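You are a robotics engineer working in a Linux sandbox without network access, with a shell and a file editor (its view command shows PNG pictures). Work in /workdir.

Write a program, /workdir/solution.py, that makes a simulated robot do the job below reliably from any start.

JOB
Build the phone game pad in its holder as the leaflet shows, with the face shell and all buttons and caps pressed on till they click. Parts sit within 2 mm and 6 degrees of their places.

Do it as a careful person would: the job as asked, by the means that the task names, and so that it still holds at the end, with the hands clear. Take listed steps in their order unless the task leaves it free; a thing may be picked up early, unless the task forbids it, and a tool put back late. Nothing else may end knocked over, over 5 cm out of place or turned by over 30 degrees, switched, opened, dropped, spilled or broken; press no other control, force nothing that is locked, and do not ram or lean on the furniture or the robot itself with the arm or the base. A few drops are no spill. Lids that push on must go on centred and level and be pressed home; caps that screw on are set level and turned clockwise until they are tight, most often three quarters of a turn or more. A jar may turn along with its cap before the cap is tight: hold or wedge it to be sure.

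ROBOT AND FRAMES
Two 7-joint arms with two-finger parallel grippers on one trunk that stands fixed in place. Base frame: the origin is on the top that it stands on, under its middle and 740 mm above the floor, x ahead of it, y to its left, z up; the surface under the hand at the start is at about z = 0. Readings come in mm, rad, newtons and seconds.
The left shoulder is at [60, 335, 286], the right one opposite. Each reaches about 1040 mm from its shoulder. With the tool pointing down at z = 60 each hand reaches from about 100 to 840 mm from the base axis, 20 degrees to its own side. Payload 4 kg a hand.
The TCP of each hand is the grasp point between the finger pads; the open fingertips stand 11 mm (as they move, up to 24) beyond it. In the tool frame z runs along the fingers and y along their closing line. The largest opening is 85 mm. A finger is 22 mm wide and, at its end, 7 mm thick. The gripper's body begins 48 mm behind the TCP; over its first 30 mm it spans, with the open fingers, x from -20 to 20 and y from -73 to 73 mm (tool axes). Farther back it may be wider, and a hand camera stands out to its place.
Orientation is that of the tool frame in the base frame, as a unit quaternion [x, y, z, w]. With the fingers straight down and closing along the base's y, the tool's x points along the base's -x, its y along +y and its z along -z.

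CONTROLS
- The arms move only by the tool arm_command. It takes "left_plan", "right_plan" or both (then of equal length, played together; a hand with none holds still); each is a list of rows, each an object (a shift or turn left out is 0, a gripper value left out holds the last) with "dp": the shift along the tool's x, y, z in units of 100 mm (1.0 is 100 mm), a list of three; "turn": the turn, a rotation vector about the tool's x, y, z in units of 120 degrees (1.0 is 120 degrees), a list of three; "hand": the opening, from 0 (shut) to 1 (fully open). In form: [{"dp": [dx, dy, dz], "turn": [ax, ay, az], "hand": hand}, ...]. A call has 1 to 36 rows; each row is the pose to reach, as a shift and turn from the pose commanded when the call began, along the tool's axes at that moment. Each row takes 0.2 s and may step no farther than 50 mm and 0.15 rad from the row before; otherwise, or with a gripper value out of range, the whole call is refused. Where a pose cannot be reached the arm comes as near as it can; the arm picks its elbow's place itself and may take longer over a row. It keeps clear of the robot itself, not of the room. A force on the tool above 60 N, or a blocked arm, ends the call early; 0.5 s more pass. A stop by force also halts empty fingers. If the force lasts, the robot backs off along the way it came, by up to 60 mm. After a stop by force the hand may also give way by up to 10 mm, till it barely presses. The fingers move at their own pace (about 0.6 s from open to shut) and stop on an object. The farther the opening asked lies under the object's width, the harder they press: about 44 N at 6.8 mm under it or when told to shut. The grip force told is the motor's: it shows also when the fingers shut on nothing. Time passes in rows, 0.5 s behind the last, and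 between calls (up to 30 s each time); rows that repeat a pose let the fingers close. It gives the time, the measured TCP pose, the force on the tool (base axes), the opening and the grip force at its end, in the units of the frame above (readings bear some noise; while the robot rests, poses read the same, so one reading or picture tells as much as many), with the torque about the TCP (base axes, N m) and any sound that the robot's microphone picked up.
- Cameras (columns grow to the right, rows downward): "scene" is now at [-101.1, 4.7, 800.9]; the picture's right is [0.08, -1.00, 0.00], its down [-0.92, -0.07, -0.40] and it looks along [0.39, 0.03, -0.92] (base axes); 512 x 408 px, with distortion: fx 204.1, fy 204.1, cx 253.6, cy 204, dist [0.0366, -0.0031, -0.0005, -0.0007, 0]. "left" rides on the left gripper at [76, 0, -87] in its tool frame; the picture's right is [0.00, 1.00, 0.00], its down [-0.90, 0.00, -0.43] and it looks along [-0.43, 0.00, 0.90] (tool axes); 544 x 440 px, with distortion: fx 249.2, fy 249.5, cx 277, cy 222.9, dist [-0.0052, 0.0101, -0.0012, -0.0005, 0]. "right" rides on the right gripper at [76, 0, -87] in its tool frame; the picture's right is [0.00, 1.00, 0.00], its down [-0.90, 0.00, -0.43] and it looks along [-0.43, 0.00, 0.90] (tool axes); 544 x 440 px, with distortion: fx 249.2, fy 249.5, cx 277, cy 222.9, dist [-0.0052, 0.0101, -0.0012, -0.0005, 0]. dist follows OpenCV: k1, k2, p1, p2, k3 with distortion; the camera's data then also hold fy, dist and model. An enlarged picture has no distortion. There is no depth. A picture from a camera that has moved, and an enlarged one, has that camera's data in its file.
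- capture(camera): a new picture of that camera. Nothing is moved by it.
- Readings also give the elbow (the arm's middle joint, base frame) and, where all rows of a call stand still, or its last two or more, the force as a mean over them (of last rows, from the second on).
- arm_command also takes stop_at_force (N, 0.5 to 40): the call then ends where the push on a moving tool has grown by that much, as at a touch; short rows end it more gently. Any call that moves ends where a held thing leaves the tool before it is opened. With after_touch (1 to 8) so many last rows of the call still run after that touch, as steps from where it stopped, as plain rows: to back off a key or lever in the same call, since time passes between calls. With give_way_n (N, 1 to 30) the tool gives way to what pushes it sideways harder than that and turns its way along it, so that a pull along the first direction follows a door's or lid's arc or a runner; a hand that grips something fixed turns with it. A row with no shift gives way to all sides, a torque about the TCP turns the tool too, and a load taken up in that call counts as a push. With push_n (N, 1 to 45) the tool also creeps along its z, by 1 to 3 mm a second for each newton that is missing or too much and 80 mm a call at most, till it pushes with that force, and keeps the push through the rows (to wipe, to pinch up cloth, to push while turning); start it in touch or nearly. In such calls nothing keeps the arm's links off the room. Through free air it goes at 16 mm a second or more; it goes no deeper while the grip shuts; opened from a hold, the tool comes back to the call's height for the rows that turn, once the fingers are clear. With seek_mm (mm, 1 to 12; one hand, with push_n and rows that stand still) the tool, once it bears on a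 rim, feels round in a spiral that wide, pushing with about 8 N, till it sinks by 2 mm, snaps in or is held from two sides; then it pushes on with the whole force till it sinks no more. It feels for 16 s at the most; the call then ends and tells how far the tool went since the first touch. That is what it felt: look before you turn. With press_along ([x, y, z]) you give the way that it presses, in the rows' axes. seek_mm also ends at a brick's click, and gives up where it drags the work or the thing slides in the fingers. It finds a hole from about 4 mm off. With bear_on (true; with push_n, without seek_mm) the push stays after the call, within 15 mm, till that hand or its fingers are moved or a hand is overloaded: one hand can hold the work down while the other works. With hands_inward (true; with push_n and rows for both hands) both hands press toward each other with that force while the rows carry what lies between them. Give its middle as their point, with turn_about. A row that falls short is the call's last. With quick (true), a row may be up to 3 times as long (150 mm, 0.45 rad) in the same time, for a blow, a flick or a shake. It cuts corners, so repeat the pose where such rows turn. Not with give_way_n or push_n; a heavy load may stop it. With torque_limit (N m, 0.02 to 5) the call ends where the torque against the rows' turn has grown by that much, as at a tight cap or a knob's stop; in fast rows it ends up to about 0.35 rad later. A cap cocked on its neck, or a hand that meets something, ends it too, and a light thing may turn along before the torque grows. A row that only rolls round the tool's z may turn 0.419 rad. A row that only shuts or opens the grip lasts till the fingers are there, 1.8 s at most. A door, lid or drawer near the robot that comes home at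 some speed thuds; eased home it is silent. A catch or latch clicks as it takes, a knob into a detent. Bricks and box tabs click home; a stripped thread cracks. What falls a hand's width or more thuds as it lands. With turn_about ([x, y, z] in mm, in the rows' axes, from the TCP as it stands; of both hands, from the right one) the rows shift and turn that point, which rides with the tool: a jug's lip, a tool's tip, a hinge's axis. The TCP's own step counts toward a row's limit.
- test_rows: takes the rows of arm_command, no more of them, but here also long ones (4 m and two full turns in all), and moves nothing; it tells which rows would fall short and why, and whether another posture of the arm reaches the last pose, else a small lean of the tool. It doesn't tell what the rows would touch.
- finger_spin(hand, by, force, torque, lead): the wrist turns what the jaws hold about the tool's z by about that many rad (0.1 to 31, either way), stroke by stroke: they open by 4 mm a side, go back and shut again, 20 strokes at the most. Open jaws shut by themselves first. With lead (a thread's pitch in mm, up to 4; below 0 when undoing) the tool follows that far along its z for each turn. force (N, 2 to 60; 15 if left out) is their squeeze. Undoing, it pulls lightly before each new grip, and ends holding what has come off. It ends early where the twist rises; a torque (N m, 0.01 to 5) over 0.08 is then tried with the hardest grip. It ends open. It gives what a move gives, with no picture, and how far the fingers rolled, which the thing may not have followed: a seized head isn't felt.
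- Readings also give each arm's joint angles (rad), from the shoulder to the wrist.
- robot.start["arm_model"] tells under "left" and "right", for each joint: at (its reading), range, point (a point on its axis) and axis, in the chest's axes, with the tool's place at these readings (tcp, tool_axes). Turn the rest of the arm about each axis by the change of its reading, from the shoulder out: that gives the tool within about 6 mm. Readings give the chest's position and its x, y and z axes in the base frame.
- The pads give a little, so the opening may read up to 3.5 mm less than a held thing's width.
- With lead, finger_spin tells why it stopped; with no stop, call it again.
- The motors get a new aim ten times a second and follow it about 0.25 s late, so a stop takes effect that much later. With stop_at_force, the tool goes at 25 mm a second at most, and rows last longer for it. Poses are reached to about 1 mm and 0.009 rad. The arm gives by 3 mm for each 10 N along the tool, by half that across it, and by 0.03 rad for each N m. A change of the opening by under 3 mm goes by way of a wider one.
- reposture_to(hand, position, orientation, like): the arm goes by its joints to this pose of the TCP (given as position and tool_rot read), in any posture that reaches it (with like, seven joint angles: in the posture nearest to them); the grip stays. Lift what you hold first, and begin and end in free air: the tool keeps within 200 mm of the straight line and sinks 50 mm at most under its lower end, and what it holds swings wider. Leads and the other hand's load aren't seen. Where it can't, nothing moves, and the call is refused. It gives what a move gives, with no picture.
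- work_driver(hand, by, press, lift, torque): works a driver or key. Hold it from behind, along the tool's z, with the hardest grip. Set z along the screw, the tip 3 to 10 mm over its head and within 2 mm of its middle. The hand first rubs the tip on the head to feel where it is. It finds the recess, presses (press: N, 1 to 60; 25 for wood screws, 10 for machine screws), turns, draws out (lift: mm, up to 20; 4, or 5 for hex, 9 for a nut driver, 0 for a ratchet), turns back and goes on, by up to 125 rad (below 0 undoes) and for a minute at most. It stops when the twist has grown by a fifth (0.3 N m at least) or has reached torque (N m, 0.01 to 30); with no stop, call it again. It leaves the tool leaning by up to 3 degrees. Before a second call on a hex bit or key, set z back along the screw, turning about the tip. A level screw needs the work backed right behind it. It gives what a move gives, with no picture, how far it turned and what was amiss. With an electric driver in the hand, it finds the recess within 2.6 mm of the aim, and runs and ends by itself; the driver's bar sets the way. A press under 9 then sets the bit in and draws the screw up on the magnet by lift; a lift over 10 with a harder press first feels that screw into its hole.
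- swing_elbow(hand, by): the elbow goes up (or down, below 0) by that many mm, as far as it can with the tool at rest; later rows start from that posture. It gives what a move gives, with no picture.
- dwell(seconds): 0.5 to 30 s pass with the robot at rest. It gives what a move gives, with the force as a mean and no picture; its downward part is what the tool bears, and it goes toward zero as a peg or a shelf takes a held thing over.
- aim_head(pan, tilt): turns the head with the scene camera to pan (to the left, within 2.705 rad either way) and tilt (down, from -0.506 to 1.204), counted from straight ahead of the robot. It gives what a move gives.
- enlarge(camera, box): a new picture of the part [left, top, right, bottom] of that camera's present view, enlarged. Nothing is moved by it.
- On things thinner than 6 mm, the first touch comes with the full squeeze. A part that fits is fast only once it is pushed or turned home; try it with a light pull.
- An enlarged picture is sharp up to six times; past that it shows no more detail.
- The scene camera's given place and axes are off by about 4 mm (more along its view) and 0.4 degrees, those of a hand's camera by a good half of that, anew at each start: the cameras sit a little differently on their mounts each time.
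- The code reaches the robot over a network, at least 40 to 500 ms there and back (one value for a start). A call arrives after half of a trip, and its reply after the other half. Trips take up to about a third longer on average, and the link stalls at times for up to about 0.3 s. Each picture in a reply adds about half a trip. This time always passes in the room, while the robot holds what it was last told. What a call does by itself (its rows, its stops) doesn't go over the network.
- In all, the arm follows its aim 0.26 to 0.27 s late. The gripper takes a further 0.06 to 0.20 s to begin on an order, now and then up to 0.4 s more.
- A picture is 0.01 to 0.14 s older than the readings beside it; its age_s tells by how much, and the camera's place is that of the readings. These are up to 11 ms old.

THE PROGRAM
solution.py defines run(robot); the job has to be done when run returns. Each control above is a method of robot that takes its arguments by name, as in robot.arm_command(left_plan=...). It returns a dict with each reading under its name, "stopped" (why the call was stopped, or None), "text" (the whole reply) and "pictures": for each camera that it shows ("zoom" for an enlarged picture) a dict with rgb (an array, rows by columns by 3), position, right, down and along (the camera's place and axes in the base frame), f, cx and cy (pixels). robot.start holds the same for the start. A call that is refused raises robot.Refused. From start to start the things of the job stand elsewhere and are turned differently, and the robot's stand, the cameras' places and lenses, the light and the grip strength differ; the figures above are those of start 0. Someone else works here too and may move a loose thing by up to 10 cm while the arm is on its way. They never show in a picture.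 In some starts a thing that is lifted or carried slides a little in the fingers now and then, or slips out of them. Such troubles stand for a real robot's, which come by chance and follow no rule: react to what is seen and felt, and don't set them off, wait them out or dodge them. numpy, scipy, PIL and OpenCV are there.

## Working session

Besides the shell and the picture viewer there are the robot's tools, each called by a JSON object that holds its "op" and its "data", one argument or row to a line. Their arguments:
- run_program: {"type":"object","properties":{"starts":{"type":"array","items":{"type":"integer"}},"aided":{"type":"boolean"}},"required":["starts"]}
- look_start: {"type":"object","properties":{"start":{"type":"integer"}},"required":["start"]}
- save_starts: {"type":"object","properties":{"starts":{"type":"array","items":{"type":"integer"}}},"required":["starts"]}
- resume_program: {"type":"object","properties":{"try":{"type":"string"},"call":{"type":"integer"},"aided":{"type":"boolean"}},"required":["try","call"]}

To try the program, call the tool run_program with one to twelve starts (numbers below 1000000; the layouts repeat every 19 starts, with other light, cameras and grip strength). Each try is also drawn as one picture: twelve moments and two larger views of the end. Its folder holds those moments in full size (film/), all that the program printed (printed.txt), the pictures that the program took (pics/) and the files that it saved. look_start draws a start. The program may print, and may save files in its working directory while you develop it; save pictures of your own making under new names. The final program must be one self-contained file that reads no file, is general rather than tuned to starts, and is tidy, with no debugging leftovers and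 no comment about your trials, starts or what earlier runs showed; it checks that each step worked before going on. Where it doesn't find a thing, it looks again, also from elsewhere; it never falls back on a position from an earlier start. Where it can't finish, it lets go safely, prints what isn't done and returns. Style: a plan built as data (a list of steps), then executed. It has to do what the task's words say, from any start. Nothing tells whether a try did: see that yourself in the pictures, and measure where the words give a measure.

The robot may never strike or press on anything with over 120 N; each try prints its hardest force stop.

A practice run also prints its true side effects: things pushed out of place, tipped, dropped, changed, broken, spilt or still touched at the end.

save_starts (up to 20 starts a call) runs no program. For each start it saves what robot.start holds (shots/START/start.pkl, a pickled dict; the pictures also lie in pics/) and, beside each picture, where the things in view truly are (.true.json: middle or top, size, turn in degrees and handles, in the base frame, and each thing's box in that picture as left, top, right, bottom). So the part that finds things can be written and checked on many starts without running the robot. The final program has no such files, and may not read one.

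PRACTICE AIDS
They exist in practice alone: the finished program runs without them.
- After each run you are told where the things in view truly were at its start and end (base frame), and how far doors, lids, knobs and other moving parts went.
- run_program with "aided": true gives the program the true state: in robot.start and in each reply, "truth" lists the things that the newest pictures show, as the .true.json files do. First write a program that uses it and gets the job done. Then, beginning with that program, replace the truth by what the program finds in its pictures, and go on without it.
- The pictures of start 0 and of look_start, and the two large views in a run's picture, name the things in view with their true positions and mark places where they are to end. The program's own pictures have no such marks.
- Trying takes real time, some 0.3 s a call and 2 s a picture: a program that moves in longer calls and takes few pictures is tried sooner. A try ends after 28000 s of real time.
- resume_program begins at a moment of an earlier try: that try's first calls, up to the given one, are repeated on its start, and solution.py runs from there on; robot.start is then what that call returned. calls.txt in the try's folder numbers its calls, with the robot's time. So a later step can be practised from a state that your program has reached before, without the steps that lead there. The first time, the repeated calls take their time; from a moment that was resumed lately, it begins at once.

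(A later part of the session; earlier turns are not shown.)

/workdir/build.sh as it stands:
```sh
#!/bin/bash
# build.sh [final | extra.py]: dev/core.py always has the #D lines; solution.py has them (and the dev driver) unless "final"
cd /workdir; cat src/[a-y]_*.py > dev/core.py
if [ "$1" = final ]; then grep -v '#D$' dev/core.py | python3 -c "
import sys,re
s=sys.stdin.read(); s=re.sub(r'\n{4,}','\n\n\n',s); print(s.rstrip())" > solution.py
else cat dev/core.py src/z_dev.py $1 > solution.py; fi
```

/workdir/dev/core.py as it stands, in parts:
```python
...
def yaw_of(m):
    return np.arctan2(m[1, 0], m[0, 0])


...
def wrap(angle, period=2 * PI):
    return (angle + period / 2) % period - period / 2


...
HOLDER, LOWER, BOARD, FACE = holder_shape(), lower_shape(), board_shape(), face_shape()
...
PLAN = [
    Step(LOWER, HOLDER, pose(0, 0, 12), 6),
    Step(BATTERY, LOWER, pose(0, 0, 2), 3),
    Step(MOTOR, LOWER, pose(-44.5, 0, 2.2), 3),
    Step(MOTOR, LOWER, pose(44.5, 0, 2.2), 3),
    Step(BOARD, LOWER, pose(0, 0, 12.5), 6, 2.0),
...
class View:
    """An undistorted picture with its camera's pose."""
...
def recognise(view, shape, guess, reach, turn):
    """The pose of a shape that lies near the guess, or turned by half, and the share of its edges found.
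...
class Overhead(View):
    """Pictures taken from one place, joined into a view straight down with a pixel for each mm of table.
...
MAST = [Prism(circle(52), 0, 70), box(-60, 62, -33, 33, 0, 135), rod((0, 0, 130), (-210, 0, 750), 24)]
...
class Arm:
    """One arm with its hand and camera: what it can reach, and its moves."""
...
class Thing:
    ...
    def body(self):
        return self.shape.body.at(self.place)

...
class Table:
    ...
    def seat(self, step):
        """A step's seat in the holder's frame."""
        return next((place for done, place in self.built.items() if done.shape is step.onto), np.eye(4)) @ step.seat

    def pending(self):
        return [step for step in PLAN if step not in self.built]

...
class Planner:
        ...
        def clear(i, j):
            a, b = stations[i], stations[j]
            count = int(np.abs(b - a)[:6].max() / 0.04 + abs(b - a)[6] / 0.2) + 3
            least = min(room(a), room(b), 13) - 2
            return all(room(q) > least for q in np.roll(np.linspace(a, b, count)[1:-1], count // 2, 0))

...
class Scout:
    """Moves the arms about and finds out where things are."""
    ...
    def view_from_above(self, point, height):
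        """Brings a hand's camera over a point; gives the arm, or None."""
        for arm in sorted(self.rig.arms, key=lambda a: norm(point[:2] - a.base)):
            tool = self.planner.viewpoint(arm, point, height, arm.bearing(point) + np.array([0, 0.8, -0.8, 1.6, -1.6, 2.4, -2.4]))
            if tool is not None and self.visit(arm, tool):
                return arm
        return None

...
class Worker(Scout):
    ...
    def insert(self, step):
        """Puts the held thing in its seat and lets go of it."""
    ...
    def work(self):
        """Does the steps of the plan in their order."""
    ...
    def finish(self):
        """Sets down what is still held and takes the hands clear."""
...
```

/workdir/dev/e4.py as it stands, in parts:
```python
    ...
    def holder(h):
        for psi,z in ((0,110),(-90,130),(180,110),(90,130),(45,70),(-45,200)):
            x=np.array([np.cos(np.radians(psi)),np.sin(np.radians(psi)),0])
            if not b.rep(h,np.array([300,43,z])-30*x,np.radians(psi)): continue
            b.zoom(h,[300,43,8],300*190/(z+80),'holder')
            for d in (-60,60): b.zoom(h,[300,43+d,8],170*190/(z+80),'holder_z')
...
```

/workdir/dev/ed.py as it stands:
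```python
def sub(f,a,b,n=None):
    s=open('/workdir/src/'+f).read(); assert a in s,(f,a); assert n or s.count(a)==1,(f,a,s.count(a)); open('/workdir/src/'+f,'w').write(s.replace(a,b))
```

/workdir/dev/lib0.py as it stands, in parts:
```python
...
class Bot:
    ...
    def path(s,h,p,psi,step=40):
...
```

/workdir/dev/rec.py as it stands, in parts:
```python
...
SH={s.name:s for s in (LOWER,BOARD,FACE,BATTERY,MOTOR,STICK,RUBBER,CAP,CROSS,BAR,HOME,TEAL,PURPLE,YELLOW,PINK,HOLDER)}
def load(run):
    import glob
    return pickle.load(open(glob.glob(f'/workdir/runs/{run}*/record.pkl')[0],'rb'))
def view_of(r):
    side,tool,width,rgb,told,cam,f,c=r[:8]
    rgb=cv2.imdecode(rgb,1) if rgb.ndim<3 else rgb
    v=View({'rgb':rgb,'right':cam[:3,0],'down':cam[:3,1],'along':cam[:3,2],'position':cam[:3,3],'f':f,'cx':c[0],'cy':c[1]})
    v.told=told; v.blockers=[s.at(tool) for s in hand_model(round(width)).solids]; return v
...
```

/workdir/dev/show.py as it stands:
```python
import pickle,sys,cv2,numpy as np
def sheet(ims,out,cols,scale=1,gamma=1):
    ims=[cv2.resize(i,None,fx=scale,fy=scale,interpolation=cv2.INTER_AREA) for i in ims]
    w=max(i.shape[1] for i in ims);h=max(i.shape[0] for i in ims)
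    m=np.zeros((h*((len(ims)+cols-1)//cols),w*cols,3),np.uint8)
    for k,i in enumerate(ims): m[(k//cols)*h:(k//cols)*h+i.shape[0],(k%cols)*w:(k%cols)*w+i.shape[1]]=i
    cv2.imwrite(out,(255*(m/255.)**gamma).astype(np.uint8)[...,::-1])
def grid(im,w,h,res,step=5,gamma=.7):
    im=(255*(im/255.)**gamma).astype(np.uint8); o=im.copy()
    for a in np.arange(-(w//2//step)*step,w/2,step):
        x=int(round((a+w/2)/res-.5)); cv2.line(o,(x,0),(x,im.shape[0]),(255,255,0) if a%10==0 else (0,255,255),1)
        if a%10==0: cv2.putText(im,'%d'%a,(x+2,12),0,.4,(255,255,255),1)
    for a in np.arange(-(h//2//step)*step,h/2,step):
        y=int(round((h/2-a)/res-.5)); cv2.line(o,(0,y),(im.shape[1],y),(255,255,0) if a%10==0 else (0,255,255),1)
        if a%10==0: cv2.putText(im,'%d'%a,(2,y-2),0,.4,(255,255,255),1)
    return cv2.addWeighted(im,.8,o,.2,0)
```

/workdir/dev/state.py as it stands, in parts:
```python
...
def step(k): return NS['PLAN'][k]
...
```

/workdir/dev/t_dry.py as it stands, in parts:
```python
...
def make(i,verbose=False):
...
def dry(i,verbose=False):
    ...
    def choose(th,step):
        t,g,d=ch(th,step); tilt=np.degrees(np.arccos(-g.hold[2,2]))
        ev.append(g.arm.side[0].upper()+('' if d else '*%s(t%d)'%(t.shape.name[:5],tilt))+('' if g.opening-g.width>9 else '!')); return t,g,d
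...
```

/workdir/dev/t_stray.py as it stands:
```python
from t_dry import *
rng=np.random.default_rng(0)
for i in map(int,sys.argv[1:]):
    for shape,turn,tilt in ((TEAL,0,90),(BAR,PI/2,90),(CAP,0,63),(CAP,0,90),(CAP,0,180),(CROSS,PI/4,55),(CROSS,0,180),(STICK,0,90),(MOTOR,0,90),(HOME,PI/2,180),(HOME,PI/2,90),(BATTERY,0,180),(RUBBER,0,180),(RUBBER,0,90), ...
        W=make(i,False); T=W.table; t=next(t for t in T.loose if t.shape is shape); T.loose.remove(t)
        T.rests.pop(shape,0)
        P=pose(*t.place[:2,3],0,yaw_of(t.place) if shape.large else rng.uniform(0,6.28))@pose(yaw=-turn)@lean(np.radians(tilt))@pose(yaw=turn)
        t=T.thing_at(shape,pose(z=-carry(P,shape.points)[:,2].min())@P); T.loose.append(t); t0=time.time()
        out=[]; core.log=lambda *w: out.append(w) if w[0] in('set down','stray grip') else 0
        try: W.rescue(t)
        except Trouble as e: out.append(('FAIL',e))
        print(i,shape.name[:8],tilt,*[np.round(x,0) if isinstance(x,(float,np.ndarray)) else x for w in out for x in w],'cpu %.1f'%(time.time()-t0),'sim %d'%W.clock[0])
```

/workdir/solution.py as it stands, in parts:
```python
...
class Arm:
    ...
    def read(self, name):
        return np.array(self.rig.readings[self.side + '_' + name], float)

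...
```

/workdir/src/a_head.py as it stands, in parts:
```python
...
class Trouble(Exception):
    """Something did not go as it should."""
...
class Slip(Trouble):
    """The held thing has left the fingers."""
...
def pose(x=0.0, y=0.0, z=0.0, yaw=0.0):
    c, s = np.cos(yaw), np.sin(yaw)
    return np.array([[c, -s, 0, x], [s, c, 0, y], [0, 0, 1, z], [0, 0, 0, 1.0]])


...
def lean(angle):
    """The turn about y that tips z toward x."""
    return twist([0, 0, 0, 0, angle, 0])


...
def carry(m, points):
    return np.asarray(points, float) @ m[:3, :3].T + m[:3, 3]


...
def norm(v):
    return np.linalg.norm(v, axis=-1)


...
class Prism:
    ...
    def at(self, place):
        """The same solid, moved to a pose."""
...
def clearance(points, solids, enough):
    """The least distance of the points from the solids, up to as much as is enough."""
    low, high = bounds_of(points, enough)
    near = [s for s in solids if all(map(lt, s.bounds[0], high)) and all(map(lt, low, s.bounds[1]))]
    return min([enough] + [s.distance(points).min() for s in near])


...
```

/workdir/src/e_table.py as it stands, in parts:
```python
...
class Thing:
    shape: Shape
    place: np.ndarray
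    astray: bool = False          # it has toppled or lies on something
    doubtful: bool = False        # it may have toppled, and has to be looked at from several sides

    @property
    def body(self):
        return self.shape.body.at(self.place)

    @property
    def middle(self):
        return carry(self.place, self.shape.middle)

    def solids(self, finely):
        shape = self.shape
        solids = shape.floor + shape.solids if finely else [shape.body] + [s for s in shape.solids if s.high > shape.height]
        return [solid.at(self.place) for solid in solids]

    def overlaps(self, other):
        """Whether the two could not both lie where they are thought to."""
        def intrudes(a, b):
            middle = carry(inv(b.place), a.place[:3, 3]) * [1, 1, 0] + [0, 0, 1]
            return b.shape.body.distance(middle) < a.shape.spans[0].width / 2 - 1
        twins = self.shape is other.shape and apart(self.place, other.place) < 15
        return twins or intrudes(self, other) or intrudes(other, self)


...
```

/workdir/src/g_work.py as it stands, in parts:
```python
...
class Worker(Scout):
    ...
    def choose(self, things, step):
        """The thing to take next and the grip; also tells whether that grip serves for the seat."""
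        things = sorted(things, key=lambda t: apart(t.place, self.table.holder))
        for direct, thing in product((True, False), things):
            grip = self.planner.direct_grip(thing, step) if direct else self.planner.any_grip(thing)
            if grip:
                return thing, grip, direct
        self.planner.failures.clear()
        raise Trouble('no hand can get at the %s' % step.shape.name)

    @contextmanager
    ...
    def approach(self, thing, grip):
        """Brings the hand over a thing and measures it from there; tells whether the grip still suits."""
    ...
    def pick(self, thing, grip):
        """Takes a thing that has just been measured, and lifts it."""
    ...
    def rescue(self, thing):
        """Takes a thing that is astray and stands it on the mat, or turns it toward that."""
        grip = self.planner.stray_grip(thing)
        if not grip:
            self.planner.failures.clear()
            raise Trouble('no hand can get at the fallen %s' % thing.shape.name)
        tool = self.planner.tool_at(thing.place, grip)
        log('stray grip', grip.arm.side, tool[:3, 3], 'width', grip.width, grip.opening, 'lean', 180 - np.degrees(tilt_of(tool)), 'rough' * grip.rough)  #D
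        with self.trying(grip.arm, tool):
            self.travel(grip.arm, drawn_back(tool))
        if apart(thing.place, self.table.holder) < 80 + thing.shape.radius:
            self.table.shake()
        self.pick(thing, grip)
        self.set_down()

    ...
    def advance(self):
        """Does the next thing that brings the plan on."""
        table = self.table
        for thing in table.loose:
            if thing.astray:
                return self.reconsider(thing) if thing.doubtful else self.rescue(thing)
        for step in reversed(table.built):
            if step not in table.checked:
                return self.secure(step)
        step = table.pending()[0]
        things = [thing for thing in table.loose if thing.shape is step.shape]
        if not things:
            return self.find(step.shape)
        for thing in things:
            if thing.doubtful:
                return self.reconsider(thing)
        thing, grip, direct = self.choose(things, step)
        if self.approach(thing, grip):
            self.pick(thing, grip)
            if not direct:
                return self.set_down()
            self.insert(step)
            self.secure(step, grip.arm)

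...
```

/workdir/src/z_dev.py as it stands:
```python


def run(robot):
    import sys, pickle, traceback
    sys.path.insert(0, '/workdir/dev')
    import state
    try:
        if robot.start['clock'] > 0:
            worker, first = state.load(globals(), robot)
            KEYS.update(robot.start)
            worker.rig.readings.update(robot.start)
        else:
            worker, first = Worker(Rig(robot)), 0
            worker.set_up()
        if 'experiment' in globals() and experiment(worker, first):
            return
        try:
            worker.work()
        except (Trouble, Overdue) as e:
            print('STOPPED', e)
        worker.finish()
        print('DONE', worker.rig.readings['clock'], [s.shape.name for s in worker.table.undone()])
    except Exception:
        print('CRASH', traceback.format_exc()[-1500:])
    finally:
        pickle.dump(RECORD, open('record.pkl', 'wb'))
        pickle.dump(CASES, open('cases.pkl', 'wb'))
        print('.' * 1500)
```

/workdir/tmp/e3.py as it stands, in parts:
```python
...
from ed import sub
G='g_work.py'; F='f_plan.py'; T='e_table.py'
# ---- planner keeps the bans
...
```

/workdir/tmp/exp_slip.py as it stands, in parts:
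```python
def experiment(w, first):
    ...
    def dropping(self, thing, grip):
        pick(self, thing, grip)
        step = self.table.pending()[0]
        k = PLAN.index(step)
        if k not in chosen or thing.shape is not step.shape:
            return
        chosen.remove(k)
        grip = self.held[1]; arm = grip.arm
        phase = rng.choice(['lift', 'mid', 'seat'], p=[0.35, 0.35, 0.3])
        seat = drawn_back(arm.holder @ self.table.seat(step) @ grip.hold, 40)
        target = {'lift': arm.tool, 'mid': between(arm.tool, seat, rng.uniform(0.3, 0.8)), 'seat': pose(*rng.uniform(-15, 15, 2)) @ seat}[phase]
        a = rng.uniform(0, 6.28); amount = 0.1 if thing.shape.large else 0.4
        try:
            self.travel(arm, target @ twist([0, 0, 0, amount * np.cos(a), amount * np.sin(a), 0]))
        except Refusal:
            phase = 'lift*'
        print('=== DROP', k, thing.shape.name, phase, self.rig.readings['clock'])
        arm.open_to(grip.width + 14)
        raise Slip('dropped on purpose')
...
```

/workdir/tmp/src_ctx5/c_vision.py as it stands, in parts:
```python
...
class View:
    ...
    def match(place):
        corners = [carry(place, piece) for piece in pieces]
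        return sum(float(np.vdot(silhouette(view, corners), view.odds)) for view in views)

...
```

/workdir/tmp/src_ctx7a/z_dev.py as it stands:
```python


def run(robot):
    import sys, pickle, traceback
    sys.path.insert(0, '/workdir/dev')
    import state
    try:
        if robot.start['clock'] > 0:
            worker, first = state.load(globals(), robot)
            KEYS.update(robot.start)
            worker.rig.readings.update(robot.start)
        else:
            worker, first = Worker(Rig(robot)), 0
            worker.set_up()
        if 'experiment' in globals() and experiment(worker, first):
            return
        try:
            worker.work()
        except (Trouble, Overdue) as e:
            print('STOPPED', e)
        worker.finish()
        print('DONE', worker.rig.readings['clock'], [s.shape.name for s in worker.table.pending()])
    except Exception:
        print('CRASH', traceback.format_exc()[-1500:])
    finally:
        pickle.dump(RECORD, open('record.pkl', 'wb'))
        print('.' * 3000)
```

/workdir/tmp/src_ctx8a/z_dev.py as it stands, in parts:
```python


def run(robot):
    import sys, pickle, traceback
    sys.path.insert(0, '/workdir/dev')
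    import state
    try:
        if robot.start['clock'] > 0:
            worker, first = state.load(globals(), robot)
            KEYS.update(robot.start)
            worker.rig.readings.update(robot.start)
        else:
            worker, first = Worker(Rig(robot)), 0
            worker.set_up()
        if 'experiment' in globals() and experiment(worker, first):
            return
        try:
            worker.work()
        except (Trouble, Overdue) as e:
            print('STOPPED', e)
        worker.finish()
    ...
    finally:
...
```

```bash
cd /workdir && cat dev/fake.py dev/t_case.py | cut -c1-240; (time python3 dev/t_stray.py 0) 2>&1 | cut -c1-200 | head -30
```

```text
import sys,pickle; sys.path.insert(0,'/workdir/dev')
from core import *
np.set_printoptions(suppress=True,precision=2,linewidth=160)
class Fake:
    class Refused(Exception): pass
    def __init__(s,i): s.start=pickle.load(open(f'/workdir/shots/{i}/start.pkl','rb'))
def put(rig,arm,T,w=None):
    q=arm.posture(T); assert q is not None
    rig.readings[arm.side+'_joint angles']=q; rig.readings[arm.side+'_position']=T[:3,3]; rig.readings[arm.side+'_tool_rot']=Rotation.from_matrix(T[:3,:3]).as_quat()
    if w is not None: rig.readings[arm.side+'_grip_width']=w
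INV={LOWER:1,BATTERY:1,MOTOR:2,BOARD:1,RUBBER:2,STICK:2,FACE:1,HOME:1,BAR:2,TEAL:1,PURPLE:1,YELLOW:1,PINK:1,CAP:2,CROSS:1}
NAME={'pad battery':'battery','play button':'button'}
"""t_case.py RUNPREFIX [-w] [idx..] : offline examine of saved cases; sheet in tmp/rec.png"""
import os; os.environ['OMP_NUM_THREADS']=os.environ['OPENBLAS_NUM_THREADS']='1'
import sys,pickle,glob,time; sys.path.insert(0,'/workdir/dev')
from rec import *
import core
cv2.setNumThreads(1)
LOG=[]; core.log=lambda *w: LOG.append(w)
def unpack(ds):
    out=[]
    for d in ds:
        p=Prism.__new__(Prism); vars(p).update(d); out.append(p)
    return out
def cases(run):
    out=[]
    for f in sorted(glob.glob(f'/workdir/data/cases/{run}*.pkl')):
        for k,c in enumerate(pickle.load(open(f,'rb'))): c['id']=f.split('/')[-1][:-4]+':%d'%k; out.append(c)
    return out
def table_of(c):
    T=Table.__new__(Table); T.holder=c['holder']; T.tall=MAST+[box(900,910,0,1,0,1)]; T.built={PLAN[k]:p for k,p in c['built']}; T.loose=[Thing(SH[n],p) for n,p in c['loose']]
    T.rests={}; T.note_stands()
    for d in c['stands']:
        k=d['corners']; mid=k.mean(0); yaw=np.arctan2(*(k[1]-k[0])[1::-1]); big=norm(k[1]-k[0])>125
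        if big: T.rests[BOARD]=[s.at(pose(*mid[:2],11,yaw)) for s in [box(-65,65,-25,25,-11,-8)]+[box(x-3,x+3,-23,23,-8,0) for x in (-36,36)]]
        else: T.rests[RUBBER]=[s.at(pose(*mid[:2],0,yaw)) for s in [box(-56,56,-18,18,0,3)]+[box(-53,53,y-3,y+3,3,11) for y in (-10,10)]]
    return T
def views_of(c,odds=True):
    shape=SH[c['shape']]; vs=[]
    for d in c['views']:
        cam=d['camera']; v=View({'rgb':cv2.imdecode(d['rgb'],1),'right':cam[:3,0],'down':cam[:3,1],'along':cam[:3,2],'position':cam[:3,3],'f':d['f'],'cx':d['centre'][0],'cy':d['centre'][1]})
        old='blockers' in d
        v.blockers=unpack(d['blockers']) if old else [s.at(d['tool']) for s in hand_model(round(d['width'])).solids]
        if odds:
            known=painted(v,([*enumerate(unpack(c['dis']),1)] if old else table_of(c).distractions())+[*enumerate(v.blockers[:4 if old else 6],200)])
            v.odds=odds_of(v,shape,c['mat'],np.array(c['point'],float),known)
        vs.append(v)
    return vs
N=170
def pic(v,shape,place,odds=False):
    im=(255*(v.rgb/255.)**0.75).astype(np.uint8)
    if odds: im=np.repeat(np.uint8((np.max(list(v.odds.values()),0)+2)*63)[...,None],3,2)
    if place is None: return cv2.resize(im,(N,N),interpolation=cv2.INTER_AREA)
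    c=v.project(carry(place,shape.middle)); r=int(v.scale(place[:3,3])*(shape.size*1.1+2))
    im=cv2.resize(cv2.getRectSubPix(im,(2*r,2*r),tuple(map(float,c))),(N,N),interpolation=cv2.INTER_AREA)
    f=lambda p:np.int32(((v.project(carry(place,p))-c+r)*N/2/r-0.5)*16)
    if not odds:
        for u in f(visible_edges(v,shape.tumbled,place)[0]): cv2.circle(im,tuple(u),6,(255,255,255),-1,cv2.LINE_AA,4)
        a,b=f([[0,0,shape.height],[0,0,shape.height+4]]); cv2.line(im,tuple(a),tuple(b),(0,255,255),1,cv2.LINE_AA,4)
    return im
def work(c):
    shape=SH[c['shape']]; t=time.time(); vs=views_of(c); LOG.clear()
    ps=gather(vs,shape,c['point'],c['reach'],unpack(c['fixed']) if 'fixed' in c else table_of(c).fixed(True)); t1=time.time()
    place,m=max((attitude(vs,shape,p) for p in ps),key=lambda f:f[1],default=(None,0))
    tr=c['truth'][0][1:] if c['truth'] else None
    if tr and len(tr)==2: tr=(tr[0],0,tr[1])
    out=[c['id'],shape.name[:8],len(vs),'R%d'%c['reach'],LOG[0][1]]
    if place is not None:
        mid=carry(place,shape.middle); tilt=np.degrees(tilt_of(place))
        out+=['m %.2f'%m,'tilt %.0f'%tilt,'low %.1f'%carry(place,shape.points)[:,2].min(),*[np.round(l[1],2) for l in LOG[1:]]]
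        if tr: out+=['| err %.1f'%norm(mid-tr[0]),'true',tr[2],'BAD' if norm(mid-tr[0])>3 or abs(tilt-tr[2])>15 else '']
    else: out+=['NONE',tr]
    print(*out,'t %.0f+%.0f'%(t1-t,time.time()-t1),flush=True)
    if not vs: return [np.zeros((N,N,3),np.uint8)]*4
    return [pic(v,shape,place) for v in (vs*3)[:3]]+[pic(vs[0],shape,place,True)]
def show(ims):
    ims=ims[:72]; ims+=[ims[0]*0]*(-len(ims)%8)
    cv2.imwrite('/workdir/tmp/rec.png',np.vstack([np.hstack(ims[i:i+8]) for i in range(0,len(ims),8)])[...,::-1])
if __name__=='__main__':
    C=cases(sys.argv[1]); ids=[a for a in sys.argv[2:] if a[0]!='-']
    C=[c for c in C if (any(c['id'].endswith(i) for i in ids) if ids else (c['reach']>100)==('-w' in sys.argv))]
    from multiprocessing import Pool
    show(sum(Pool(2).map(work,C,1),[]))
0 teal but 90 stray grip left [464.  29.  24.] width 10 20 lean 40.0  set down [432.  20.   0.] tilt 0.0 lean 50.0 fall 2.0 cpu 0.7 sim 42
0 shoulder 90 stray grip left [411.  91.  25.] width 22 32 lean 19.0  set down [496.  84.   0.] tilt 0.0 lean 71.0 fall 5.0 cpu 1.9 sim 42
0 thumb ca 63 stray grip right [ 319. -382.   28.] width 18 28 lean 6.0  set down [464. 116.   0.] tilt 0.0 lean 57.0 fall 4.0 cpu 0.8 sim 38
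0 thumb ca 90 stray grip right [ 325. -383.   28.] width 18 28 lean 19.0  set down [ 448. -172.    0.] tilt 0.0 lean 71.0 fall 5.0 cpu 1.1 sim 41
0 thumb ca 180 stray grip right [ 314. -386.   25.] width 18 28 lean 0.0  set down [ 443. -210.   13.] tilt 107.0 lean 73.0 fall 0.0 cpu 0.7 sim 39
0 directio 55 stray grip right [ 450. -102.   37.] width 22.0 32.0 lean 0.0  set down [464. 116.   0.] tilt 0.0 lean 55.0 fall 0.0 cpu 0.7 sim 42
0 directio 180 stray grip right [448. -93.  24.] width 22.0 32.0 lean 0.0  set down [460. -99.  15.] tilt 107.0 lean 73.0 fall 0.0 cpu 2.2 sim 48
0 stick mo 90 stray grip right [482. -39.  32.] width 16 26 lean 19.0  set down [ 464. -172.    0.] tilt 0.0 lean 71.0 fall 0.0 cpu 2.5 sim 45
0 rumble m 90 stray grip left [529. 328.  26.] width 24 34 lean 19.0  set down [640. 372.   0.] tilt 0.0 lean 71.0 fall 4.0 cpu 1.5 sim 44
0 home but 180 stray grip right [410. -46.  28.] width 8.0 18.0 lean 0.0  set down [ 460. -161.   10.] tilt 107.0 lean 73.0 fall 0.0 cpu 2.4 sim 45
0 home but 90 stray grip right [398. -53.  25.] width 14.0 24.0 lean 11.0  set down [ 463. -157.    0.] tilt 6.0 lean 73.0 fall 0.0 cpu 1.3 sim 45
0 battery 180 stray grip left [487. 546.  25.] width 28.0 38.0 lean 29.0  set down [620. 483.  20.] tilt 71.0 lean 80.0 fall 0.0 cpu 2.7 sim 45
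0 contact  180 stray grip left [314. 401.  24.] width 33 43 lean 29.0  set down [ 128. -154.   16.] tilt 71.0 lean 80.0 fall 12.0 cpu 3.9 sim 41
0 contact  90 stray grip left [324. 409.  33.] width 33 43 lean 19.0  set down [240. 196.   0.] tilt 0.0 lean 71.0 fall 2.0 cpu 1.2 sim 41
0 face she 8 stray grip right [ 262. -240.   32.] width 60 70 lean 6.0  set down [ 320. -236.    0.] tilt 0.0 lean 2.0 fall 0.0 cpu 0.4 sim 36
0 circuit  14 stray grip left [368. 257.  35.] width 14.0 24.0 lean 0.0  set down [384. 276.   0.] tilt 0.0 lean 14.0 fall 0.0 cpu 0.4 sim 35

real	0m25.435s
user	0m25.195s
sys	0m0.165s
```

```bash
cd /workdir && cat dev/t_survey.py | cut -c1-240; cat dev/state.py dev/brief.py | cut -c1-200; cat dev/rec.py | cut -c1-200
```

```text
import os; os.environ['OMP_NUM_THREADS']=os.environ['OPENBLAS_NUM_THREADS']='1'
from fake import *
import core,time
cv2.setNumThreads(1)
def world(i):
    d=pickle.load(open(f'data/survey{i}.pkl','rb')); rig=Rig(Fake(i))
    put(rig,rig.arms[0],pose(330,260,430,np.radians(-15))@DOWN); put(rig,rig.arms[1],pose(330,-330,430,0)@DOWN)
    body=MAST+[s for a in rig.arms for s in a.solids(a.joints)]
    sc=dict(d['scene']); K=np.array([[sc['f'],0,sc['cx']],[0,sc['f'],sc['cy']],[0,0,1]]); sc['rgb']=cv2.undistort(sc['rgb'],K,sc['dist'])
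    V=[View(sc)]+[View(p) for p in d['tiles']]
    T=Table(Overhead(V,body)); T.find_parts(Overhead(V,body)); n1=len(T.loose)
    for k in (0,4):
        if T.missing(): T.find_parts(Overhead([View(p) for p in d['hand'][k:k+4]],body))
    missed=[t['name'] for t in d['truth'].values() if 'leaflet' not in t['name'] and not [x for x in T.loose if NAME.get(t['name'],t['name']) in x.shape.name and norm(x.place[:2,3]-t['centre'][:2])<26]]
    return (i,n1,len(T.loose),[s.name for s in T.missing()],missed)
from multiprocessing import Pool
for r in Pool(2).map(world,range(19)): print(*r)
import pickle,os,io
NS={}
def lookup(name): return NS[name]
def step(k): return NS['PLAN'][k]
class P(pickle.Pickler):
    def reducer_override(s,o):
        if isinstance(o,type) and NS.get(o.__name__) is o and o.__module__ not in ('collections','numpy','builtins') and not o.__module__.startswith('scipy'): return lookup,(o.__name__,)
        if type(o) is NS['Shape']: return lookup,([k for k,v in NS.items() if v is o][0],)
        if type(o) is NS['Step']: return step,(NS['PLAN'].index(o),)
        if type(o).__name__=='Robot': return lookup,('ROBOT',)
        return NotImplemented
def key(r): return open('/workdir/dev/resume.txt').read().strip()
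def save(ns,worker,extra):
    NS.update(ns)
    keep=worker.rig.readings; worker.rig.readings={k:v for k,v in keep.items() if k!='pictures'}
    with open('state%s.pkl'%extra,'wb') as f: P(f).dump((worker,extra))
    worker.rig.readings=keep
def load(ns,robot,path=None):
    NS.update(ns); NS['ROBOT']=robot
    return pickle.load(open(path or key(robot.start),'rb'))
"""brief.py RUN [from-pattern] [n]: condensed log"""
import sys,re,glob
for f in sorted(glob.glob(f'/workdir/runs/{sys.argv[1]}*/printed.txt')):
    L=[l.rstrip() for l in open(f) if not l.startswith('....')]
    out=[];last=None;n=0
    for l in L:
        if l.startswith('---'): s=l.split(); t='|%s@%d'%(s[1],float(s[-3]))
        elif l.startswith('==='): t='DROP-'+l.split()[-2]
        elif l.startswith('TROUBLE'): t='' if 'purpose' in l else '['+l[8:45]+']'
        elif l.startswith('  stray grip'): t='R'
        elif l.startswith('  survey'): t='S'
        elif l.startswith('  explore'): t='x'
        elif l.startswith(('TAKE','STOPPED','CRASH','DONE')): t=l[:32]
        else: continue
        if t==last: n+=1; continue
        if last: out.append(last+('*%d'%n if n>1 else ''))
        last,n=t,1
    out.append(last or '')
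    s=re.sub(r'(\|\d+@\d+ )+(\|\d+@\d+)',r'\2',' '.join(out)); s=re.sub(r'(.{8,90}?)\1{2,}',r'(\1)..',s)
    print(f.split('/')[3][4:],s[:int(sys.argv[2]) if len(sys.argv)>2 else 700])
"""rec.py RUN idx... : sheet of recorded views with the expected shape drawn"""
import sys,pickle; sys.path.insert(0,'/workdir/dev')
from core import *
from show import sheet
SH={s.name:s for s in (LOWER,BOARD,FACE,BATTERY,MOTOR,STICK,RUBBER,CAP,CROSS,BAR,HOME,TEAL,PURPLE,YELLOW,PINK,HOLDER)}
def load(run):
    import glob
    return pickle.load(open(glob.glob(f'/workdir/runs/{run}*/record.pkl')[0],'rb'))
def view_of(r):
    side,tool,width,rgb,told,cam,f,c=r[:8]
    rgb=cv2.imdecode(rgb,1) if rgb.ndim<3 else rgb
    v=View({'rgb':rgb,'right':cam[:3,0],'down':cam[:3,1],'along':cam[:3,2],'position':cam[:3,3],'f':f,'cx':c[0],'cy':c[1]})
    v.told=told; v.blockers=[s.at(tool) for s in hand_model(round(width)).solids]; return v
def draw(im,v,shape,place,col=(255,0,0)):
    p,_=visible_edges(v,shape.tumbled if place[2,2]<.999 else shape,place)
    for u in v.project(carry(place,p)): cv2.circle(im,tuple(np.int32(u*16)),10,col,-1,cv2.LINE_AA,4)
if __name__=='__main__':
    R=load(sys.argv[1]); ims=[]
    raw='-r' in sys.argv
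    for k in [int(a) for a in sys.argv[2:] if a[0]!='-']:
        r=R[k]; v=view_of(r); im=(255*(v.rgb/255.)**0.8).astype(np.uint8)
        if len(r)>8 and not raw: draw(im,v,SH[r[8]],r[9])
        cv2.putText(im,str(k),(4,16),0,.6,(255,255,0),2); ims.append(im)
    sheet(ims,'/workdir/tmp/rec.png',3 if len(ims)>4 else 2)
```

```bash
cd /workdir && cat > dev/t_flow.py <<'EOF'
"""fuzzes the work loop with a made-up world, to catch plain errors and loops"""
import os; os.environ['OMP_NUM_THREADS']=os.environ['OPENBLAS_NUM_THREADS']='1'
import sys; sys.path.insert(0,'/workdir/dev')
from t_dry import *
import traceback
def fuzz(i):
    rng=np.random.default_rng(i); W=make(i%19); T=W.table; ev=[]; t0=time.time()
    d=pickle.load(open(f'data/survey{i%19}.pkl','rb'))
    W.head_pictures=lambda:(ev.append('S'),d['tiles'])[1]
    W.checkpoint=lambda s,t: ev.append('|%d'%PLAN.index(s)) if not t[s] else 0
    core.print=lambda *a: ev.append('[%s]'%' '.join(map(str,a))[:60])
    core.RECORD+=[()]*5
    def look(a,pts):
        v=View(d['hand'][0]); return v
    Arm.look=look
    fallen={}
    def views_round(shape,point,reach): return []
    def candidates(shape,point,reach):
        Scout.views_round.__wrapped__ if 0 else 0
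        arm=W.view_from_above(np.array(point,float),100); ev.append('c%d'%reach)
        if arm is None or rng.random()<0.25: return []
        p=np.array(point,float)+np.r_[rng.normal(0,reach/8,2),0]
        tilt=rng.choice([0,0,90,180]) if not shape.large else rng.choice([0,5])
        P=pose(*p[:2],0,rng.uniform(0,6.28))@lean(np.radians(tilt))
        if shape.large and norm(p[:2]-T.holder[:2,3])<150: P=T.holder@pose(3,3,25)@lean(0.06)
        else:
            z=0
            if clearance(np.array([[*p[:2],5]]),[HOLDER.body.at(T.holder)],20)<15: z=12+(27 if any(s.shape is FACE for s in T.built) else 19 if T.built else 6)
            P=pose(z=z-carry(P,shape.points)[:,2].min())@P
        if rng.random()<0.2 and T.pending() and T.pending()[0].shape is shape: P=T.holder@T.seat(T.pending()[0])
        return [(P,0.7)]
    W.candidates=candidates
    W.sits=lambda a,s: rng.random()>0.07
    W.press=lambda a,s: rng.random()>0.07
    W.inspect=lambda a,t: rng.random()>0.04
    W.slid=lambda: 3*(rng.random()<0.07)
    drive=W.drive
    def drv(arm,target):
        drive(arm,target)
        if W.held and W.held[1].arm is arm and rng.random()<0.15: raise Slip('slip')
    W.drive=drv
    def survey():
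        ev.append('S'); return Overhead([View(p) for p in d['tiles']],MAST)
    if i%2: W.survey=survey
    try:
        try: W.work()
        except (Trouble,Overdue) as e: ev.append('STOP %s'%e)
        W.finish()
    except Exception: ev.append('CRASH '+traceback.format_exc()[-900:])
    s=' '.join(ev); s=re.sub(r'(.{8,90}?)\1{2,}',r'(\1)..',s)
    return '%d sim %d cpu %d %s'%(i,W.clock[0],time.time()-t0,s[-1100:])
if __name__=='__main__':
    from multiprocessing import Pool
    for r in Pool(2).imap(fuzz,map(int,sys.argv[1:])): print(r,flush=True)
EOF
./build.sh; timeout 550 python3 dev/t_flow.py 0 1 2 3 2>&1 | cut -c1-1200
```

```text
0 sim 1071 cpu 32 |0 [TROUBLE the lower shell has slid in the fingers] [TROUBLE slip] c125 c84 c84 c84 |1 |2 |3 |4 |5 |6 [TROUBLE slip] c125 c30 c30 c30 c30 |7 [TROUBLE the stick module has slid in the fingers] |8 |9 |10 [TROUBLE slip] c125 c20 |11 |12 [TROUBLE slip] c125 c25 c25 [TROUBLE slip] c125 c25 |13 |14 |15 |16 |17 |18 |19 [TROUBLE slip] c125 c23 c23 [TROUBLE slip] c125 c23
1 sim 515 cpu 48 |0 |1 |2 [TROUBLE slip] c125 c27 c110 c27 c27 c27 c125 c27 [TROUBLE slip] c125 c27 c110 c27 S c125 c27 [TROUBLE slip] c125 c27 c27 c27 c125 c27 c27 |3( [TROUBLE no hand can get at the rumble motor] S).. STOP the rumble motor does not come to its place
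2 sim 2585 cpu 151 |0 |1 [TAKE BACK 0.0] c38 c38 c38 c38 c125 c110 S c38 |2 |3 [TAKE BACK 0.0] c27 c27 c125 c110 S c27 c27 |4 |5 c125 c30 c30 c125 c110 S c30 c30 c30 [TROUBLE slip] c125 c30 |6 |7 |8 c125 c24 c110 c24 c24 c24 c24 [TAKE BACK 0.0] c30 [TROUBLE slip] c125 c30 c30 [TROUBLE slip] c125 c30 [TAKE BACK 0.0] c30 c125 c30 c110 c30 c30 c30 c30 c125 c30 c110 S c30 c30 c30 c125 c30 c30 c30 c24 c125 c24 c110 c24 [TROUBLE slip] c125 c24 c110 c24 c24 |9 |10 |11 [TROUBLE slip] c125 c110 S c25 c25 c25 [TROUBLE slip] c125 c25 |12 |13 [TAKE BACK False] c19 c19 c19 c125 c19 c19 c125 c19 [TROUBLE slip] c125 c110 c19 c19 [TROUBLE slip] c125 c19 c110 c19 [TROUBLE slip] c125 c110 S c19 |14 [TROUBLE slip] c125 c19 c110 c19 S c19 c19 [TROUBLE slip] c125 c110 S c19 c19 |15 [TROUBLE slip] c125 c19 [TROUBLE slip] c125 c19 c110 c19 |16 |17 |18 [TROUBLE slip] c125 c23 c23 c23 c23 c125 c23 c23 c125 c23 |19
3 sim 1264 cpu 24 |0 |1 |2 [TROUBLE slip] c125 c27 |3 |4 [TROUBLE slip] c125 c82 c82 [TROUBLE slip] c125 c82 c82 |5 [TROUBLE slip] c125 c30 c30 |6 |7 [TAKE BACK 0.0] c24 c24 |8 |9 |10 |11 |12 |13 |14 |15 [TROUBLE slip] c125 c19 c110 S c125 c19 c19 c125 c19 |16 |17 |18 [TROUBLE slip] c125 c110 c23 S c30 c23 |19
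```

```bash
cd /workdir && cat > tmp/e4.py <<'EOF'
import sys; sys.path.insert(0,'dev')
from ed import sub
sub('g_work.py','''        """The thing to take next and the grip; also tells whether that grip serves for the seat."""''',
'''        """The thing to take next and the grip, if there is one; also tells whether that grip serves for the seat."""''')
sub('g_work.py','''        self.planner.failures.clear()
        raise Trouble('no hand can get at the %s' % step.shape.name)
''','''        return things[0], None, False
''')
sub('g_work.py','''        if self.approach(thing, grip):
            self.pick(thing, grip)''','''        if not grip:
            thing.astray = True
        elif self.approach(thing, grip):
            self.pick(thing, grip)''')
sub('g_work.py','''            self.planner.failures.clear()
            raise Trouble('no hand can get at the fallen %s' % thing.shape.name)''','''            self.planner.failures.clear()
            thing.doubtful = True
            raise Trouble('no hand can get at the %s' % thing.shape.name)''')
sub('e_table.py','it has toppled or lies on something','it has toppled, lies on something or is hemmed in')
EOF
python3 tmp/e4.py && sed -i 's/grip.hold, 40)/grip.hold, CARRY)/' tmp/exp_slip.py && sed -i 's/tilt=np.degrees(np.arccos(-g.hold\[2,2\]))$/tilt=g and np.degrees(np.arccos(-g.hold[2,2]))\n        if not g: ev.append("NOGRIP"); return t,g,d/' dev/t_dry.py && ./build.sh && timeout 550 python3 dev/t_flow.py 1 4 5 6 2>&1 | cut -c1-1200; cat dev/ed.py
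```

```text
1 sim 1721 cpu 70 |0 |1 |2 [TROUBLE slip] c125 c27 c110 c27 c27 c27 c125 c27 [TROUBLE slip] c125 c27 c110 c27 S c125 c27 [TROUBLE slip] c125 c27 c27 c27 c125 c27 c27 |3 c27 c27 |4 |5 [TROUBLE slip] c125 c30 |6 |7 |8 |9 |10 [TAKE BACK False] c20 [TROUBLE slip] c125 c20 [TROUBLE slip] c125 S c125 c20 |11 [TAKE BACK False] c25 c25 c125 c25 c25 c25 [TROUBLE the shoulder bar has slid in the fingers] [TAKE BACK False] c25 c125 c25 c110 S c125 c25 [TROUBLE slip] c125 c25 [TAKE BACK False] c25 [TROUBLE slip] c125 c110 c25 c25 [TROUBLE slip] c125 c110 S c125 c125 c125 c25 c125 c125 c125 c125 c25 |12 |13 |14 |15 [TROUBLE slip] c125 c19 c19 |16 |17 |18 |19
4 sim 549 cpu 10 |0 |1 |2 |3 |4 |5 |6 |7 |8 |9 |10 |11 |12 |13 |14 |15 |16 |17 |18 |19
5 sim 2062 cpu 100 |0 |1 [TROUBLE slip] c125 S c125 c38 |2 [TROUBLE the rumble motor has slid in the fingers] |3 [TROUBLE slip] c125 c27 c110 c27 [TROUBLE slip] c125 c27 |4 |5 |6 |7 |8 |9 c125 c84 c84 [TROUBLE slip] c125 S c125 c125 c84 [TAKE BACK 0.0] c30 c125 c110 S [TAKE BACK 0.0] c24 c125 c24 c30 [TROUBLE slip] c125 c30 c30 c30 c30 c24 c84 c125 c110 S c125 c84 c84 c84 [TROUBLE slip] c125 c84 S c125 c125 c84 c125 c84 c84 [TROUBLE slip] c125 c84 c84 c125 c84 c110 c84 [TAKE BACK 0.0] c24 c125 c110 S c125 c24 c125 c24 c24 c24 c24 [TROUBLE slip] c125 c24 c110 c24 S c125 c24 c24 [TROUBLE slip] c125 c110 c24 c24 c125 c24 c110 c24 S c125 c24 [TAKE BACK 0.0] c30 [TAKE BACK 0.0] c30 c125 c30 c30 c30 c30 [TROUBLE slip] c125 c30 c30 STOP the contact rubber does not come to its place
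6 sim 1554 cpu 75 |0 |1 |2 [TROUBLE slip] c125 c110 c27 S c27 c27 c27 |3( [TROUBLE the rumble motor has slid in the fingers]).. |4 [TROUBLE slip] c125 c82 c82 |5 |6 |7 |8 [TROUBLE slip] c125 c24 c110 c24 S c24 c24 c24 c24 c125 c24 [TAKE BACK 0.0] c30 [TROUBLE slip] c125 c30 [TROUBLE slip] c125 c30 c30 [TROUBLE slip] c125 c30 c30 c125 c30 c24 c125 c110 c24 c24 |9 |10 |11 |12 |13 [TROUBLE slip] c125 c19 c110 c19 c19 [TROUBLE slip] c125 c19 |14 |15 [TAKE BACK False] c19 c19 |16 |17 |18 |19 [TROUBLE the thumb cap has slid in the fingers] [TROUBLE slip] c125 c23 c23 [TROUBLE slip] c125 c110 c23
def sub(f,a,b,n=None):
    s=open('/workdir/src/'+f).read(); assert a in s,(f,a); assert n or s.count(a)==1,(f,a,s.count(a)); open('/workdir/src/'+f,'w').write(s.replace(a,b))
```

```bash
cd /workdir && cat > tmp/t_recog.py <<'EOF'
import sys,glob; sys.path.insert(0,'/workdir/dev')
from rec import *
import core
LOG=[]; core.log=lambda *w: LOG.append(w)
for run in sorted(glob.glob('runs/019_*'))[:8]+sorted(glob.glob('runs/02[01]_*'))[:3]:
    try: R=pickle.load(open(run+'/record.pkl','rb'))
    except Exception as e: continue
    for l in open(run+'/printed.txt'):
        m=re.match(r'  inspect (\d+) (battery|rumble motor|lower shell|circuit board|face shell) \[(.*?)\] (\S+) moved (\S+) share (\S+)',l)
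        if m and m[2] in('battery','rumble motor'):
            v=view_of(R[int(m[1])]); P=pose(*map(float,m[3].split()),np.radians(float(m[4])))
            LOG.clear(); Q,s=recognise(v,SH[m[2]],P,12,0.2); a=LOG[-1][2]
            print(run[-10:],m[2][:7],a,'%.0f'%np.degrees(wrap(yaw_of(Q)-yaw_of(P))),'%.2f'%s,end=' | ')
    print()
EOF
python3 tmp/t_recog.py 2>&1 | cut -c1-420
```

```text
19_start27 battery [np.float32(1.65), np.float32(0.82)] -0 0.83 | 19_start27 rumble  [np.float32(0.88), np.float32(1.97)] -180 0.92 | 19_start27 rumble  [np.float32(2.04), np.float32(0.85)] -0 0.92 | 19_start27 rumble  [np.float32(0.88), np.float32(2.0)] -180 0.94 | 19_start27 rumble  [np.float32(0.88), np.float32(1.99)] 179 0.93 | 19_start27 rumble  [np.float32(1.79), np.float32(0.62)] -0 0.86 | 19_start27 rumble  [
19_start36 battery [np.float32(1.02), np.float32(2.22)] -180 0.99 | 19_start36 battery [np.float32(1.02), np.float32(2.23)] -180 0.99 | 19_start36 rumble  [np.float32(2.11), np.float32(0.81)] -0 0.93 | 19_start36 rumble  [np.float32(2.02), np.float32(0.84)] -0 0.90 | 19_start36 rumble  [np.float32(2.01), np.float32(0.86)] 0 0.93 | 
19_start40 battery [np.float32(2.22), np.float32(1.04)] 0 0.97 | 19_start40 rumble  [np.float32(1.98), np.float32(0.8)] 0 0.83 | 19_start40 rumble  [np.float32(2.1), np.float32(0.86)] 0 0.97 | 19_start40 rumble  [np.float32(2.03), np.float32(0.84)] -0 0.88 | 19_start40 rumble  [np.float32(2.07), np.float32(0.9)] 0 0.92 | 19_start40 rumble  [np.float32(2.16), np.float32(0.91)] -0 0.93 | 
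19_start43 battery [np.float32(1.39), np.float32(0.93)] -0 0.98 | 19_start43 battery [np.float32(1.91), np.float32(0.9)] -0 0.99 | 19_start43 battery [np.float32(2.0), np.float32(0.91)] 0 0.99 | 19_start43 rumble  [np.float32(1.98), np.float32(0.81)] -0 0.93 | 19_start43 rumble  [np.float32(1.88), np.float32(0.78)] -0 0.93 | 19_start43 rumble  [np.float32(1.9), np.float32(0.83)] -1 0.90 | 
19_start44 battery [np.float32(2.15), np.float32(0.96)] 0 0.99 | 19_start44 battery [np.float32(2.41), np.float32(0.95)] -0 0.99 | 19_start44 battery [np.float32(2.38), np.float32(0.95)] 0 0.98 | 19_start44 rumble  [np.float32(1.71), np.float32(0.71)] -1 0.81 | 19_start44 rumble  [np.float32(1.81), np.float32(0.56)] -0 0.83 | 
19_start45 battery [np.float32(1.99), np.float32(0.95)] 0 0.99 | 19_start45 battery [np.float32(2.08), np.float32(0.95)] 0 0.99 | 19_start45 battery [np.float32(2.45), np.float32(0.84)] -0 0.93 | 19_start45 battery [np.float32(2.07), np.float32(0.95)] 0 0.99 | 19_start45 battery [np.float32(2.45), np.float32(0.87)] -0 0.93 | 19_start45 battery [np.float32(2.12), np.float32(0.94)] -0 0.99 | 19_start45 battery [np.floa
19_start50 battery [np.float32(2.35), np.float32(0.97)] 0 0.97 | 19_start50 rumble  [np.float32(0.69), np.float32(1.92)] -177 0.94 | 19_start50 rumble  [np.float32(1.94), np.float32(0.7)] 0 0.93 | 19_start50 rumble  [np.float32(1.93), np.float32(0.68)] 0 0.94 | 19_start50 rumble  [np.float32(1.81), np.float32(0.54)] -0 0.85 | 
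19_start51 battery [np.float32(2.07), np.float32(0.92)] -0 0.92 | 19_start51 battery [np.float32(2.25), np.float32(0.97)] -0 0.99 | 19_start51 battery [np.float32(2.63), np.float32(0.98)] -0 0.99 | 19_start51 rumble  [np.float32(1.91), np.float32(0.72)] -0 0.82 | 19_start51 rumble  [np.float32(2.09), np.float32(0.86)] -6 0.96 | 19_start51 rumble  [np.float32(1.94), np.float32(0.81)] 0 0.80 | 19_start51 rumble  [np.fl
```

```bash
cd /workdir && cp -r src tmp/src_ctx9a && ./build.sh tmp/exp_slip.py && python3 -c "import ast;ast.parse(open('solution.py').read())"
```

```text
(no output)
```

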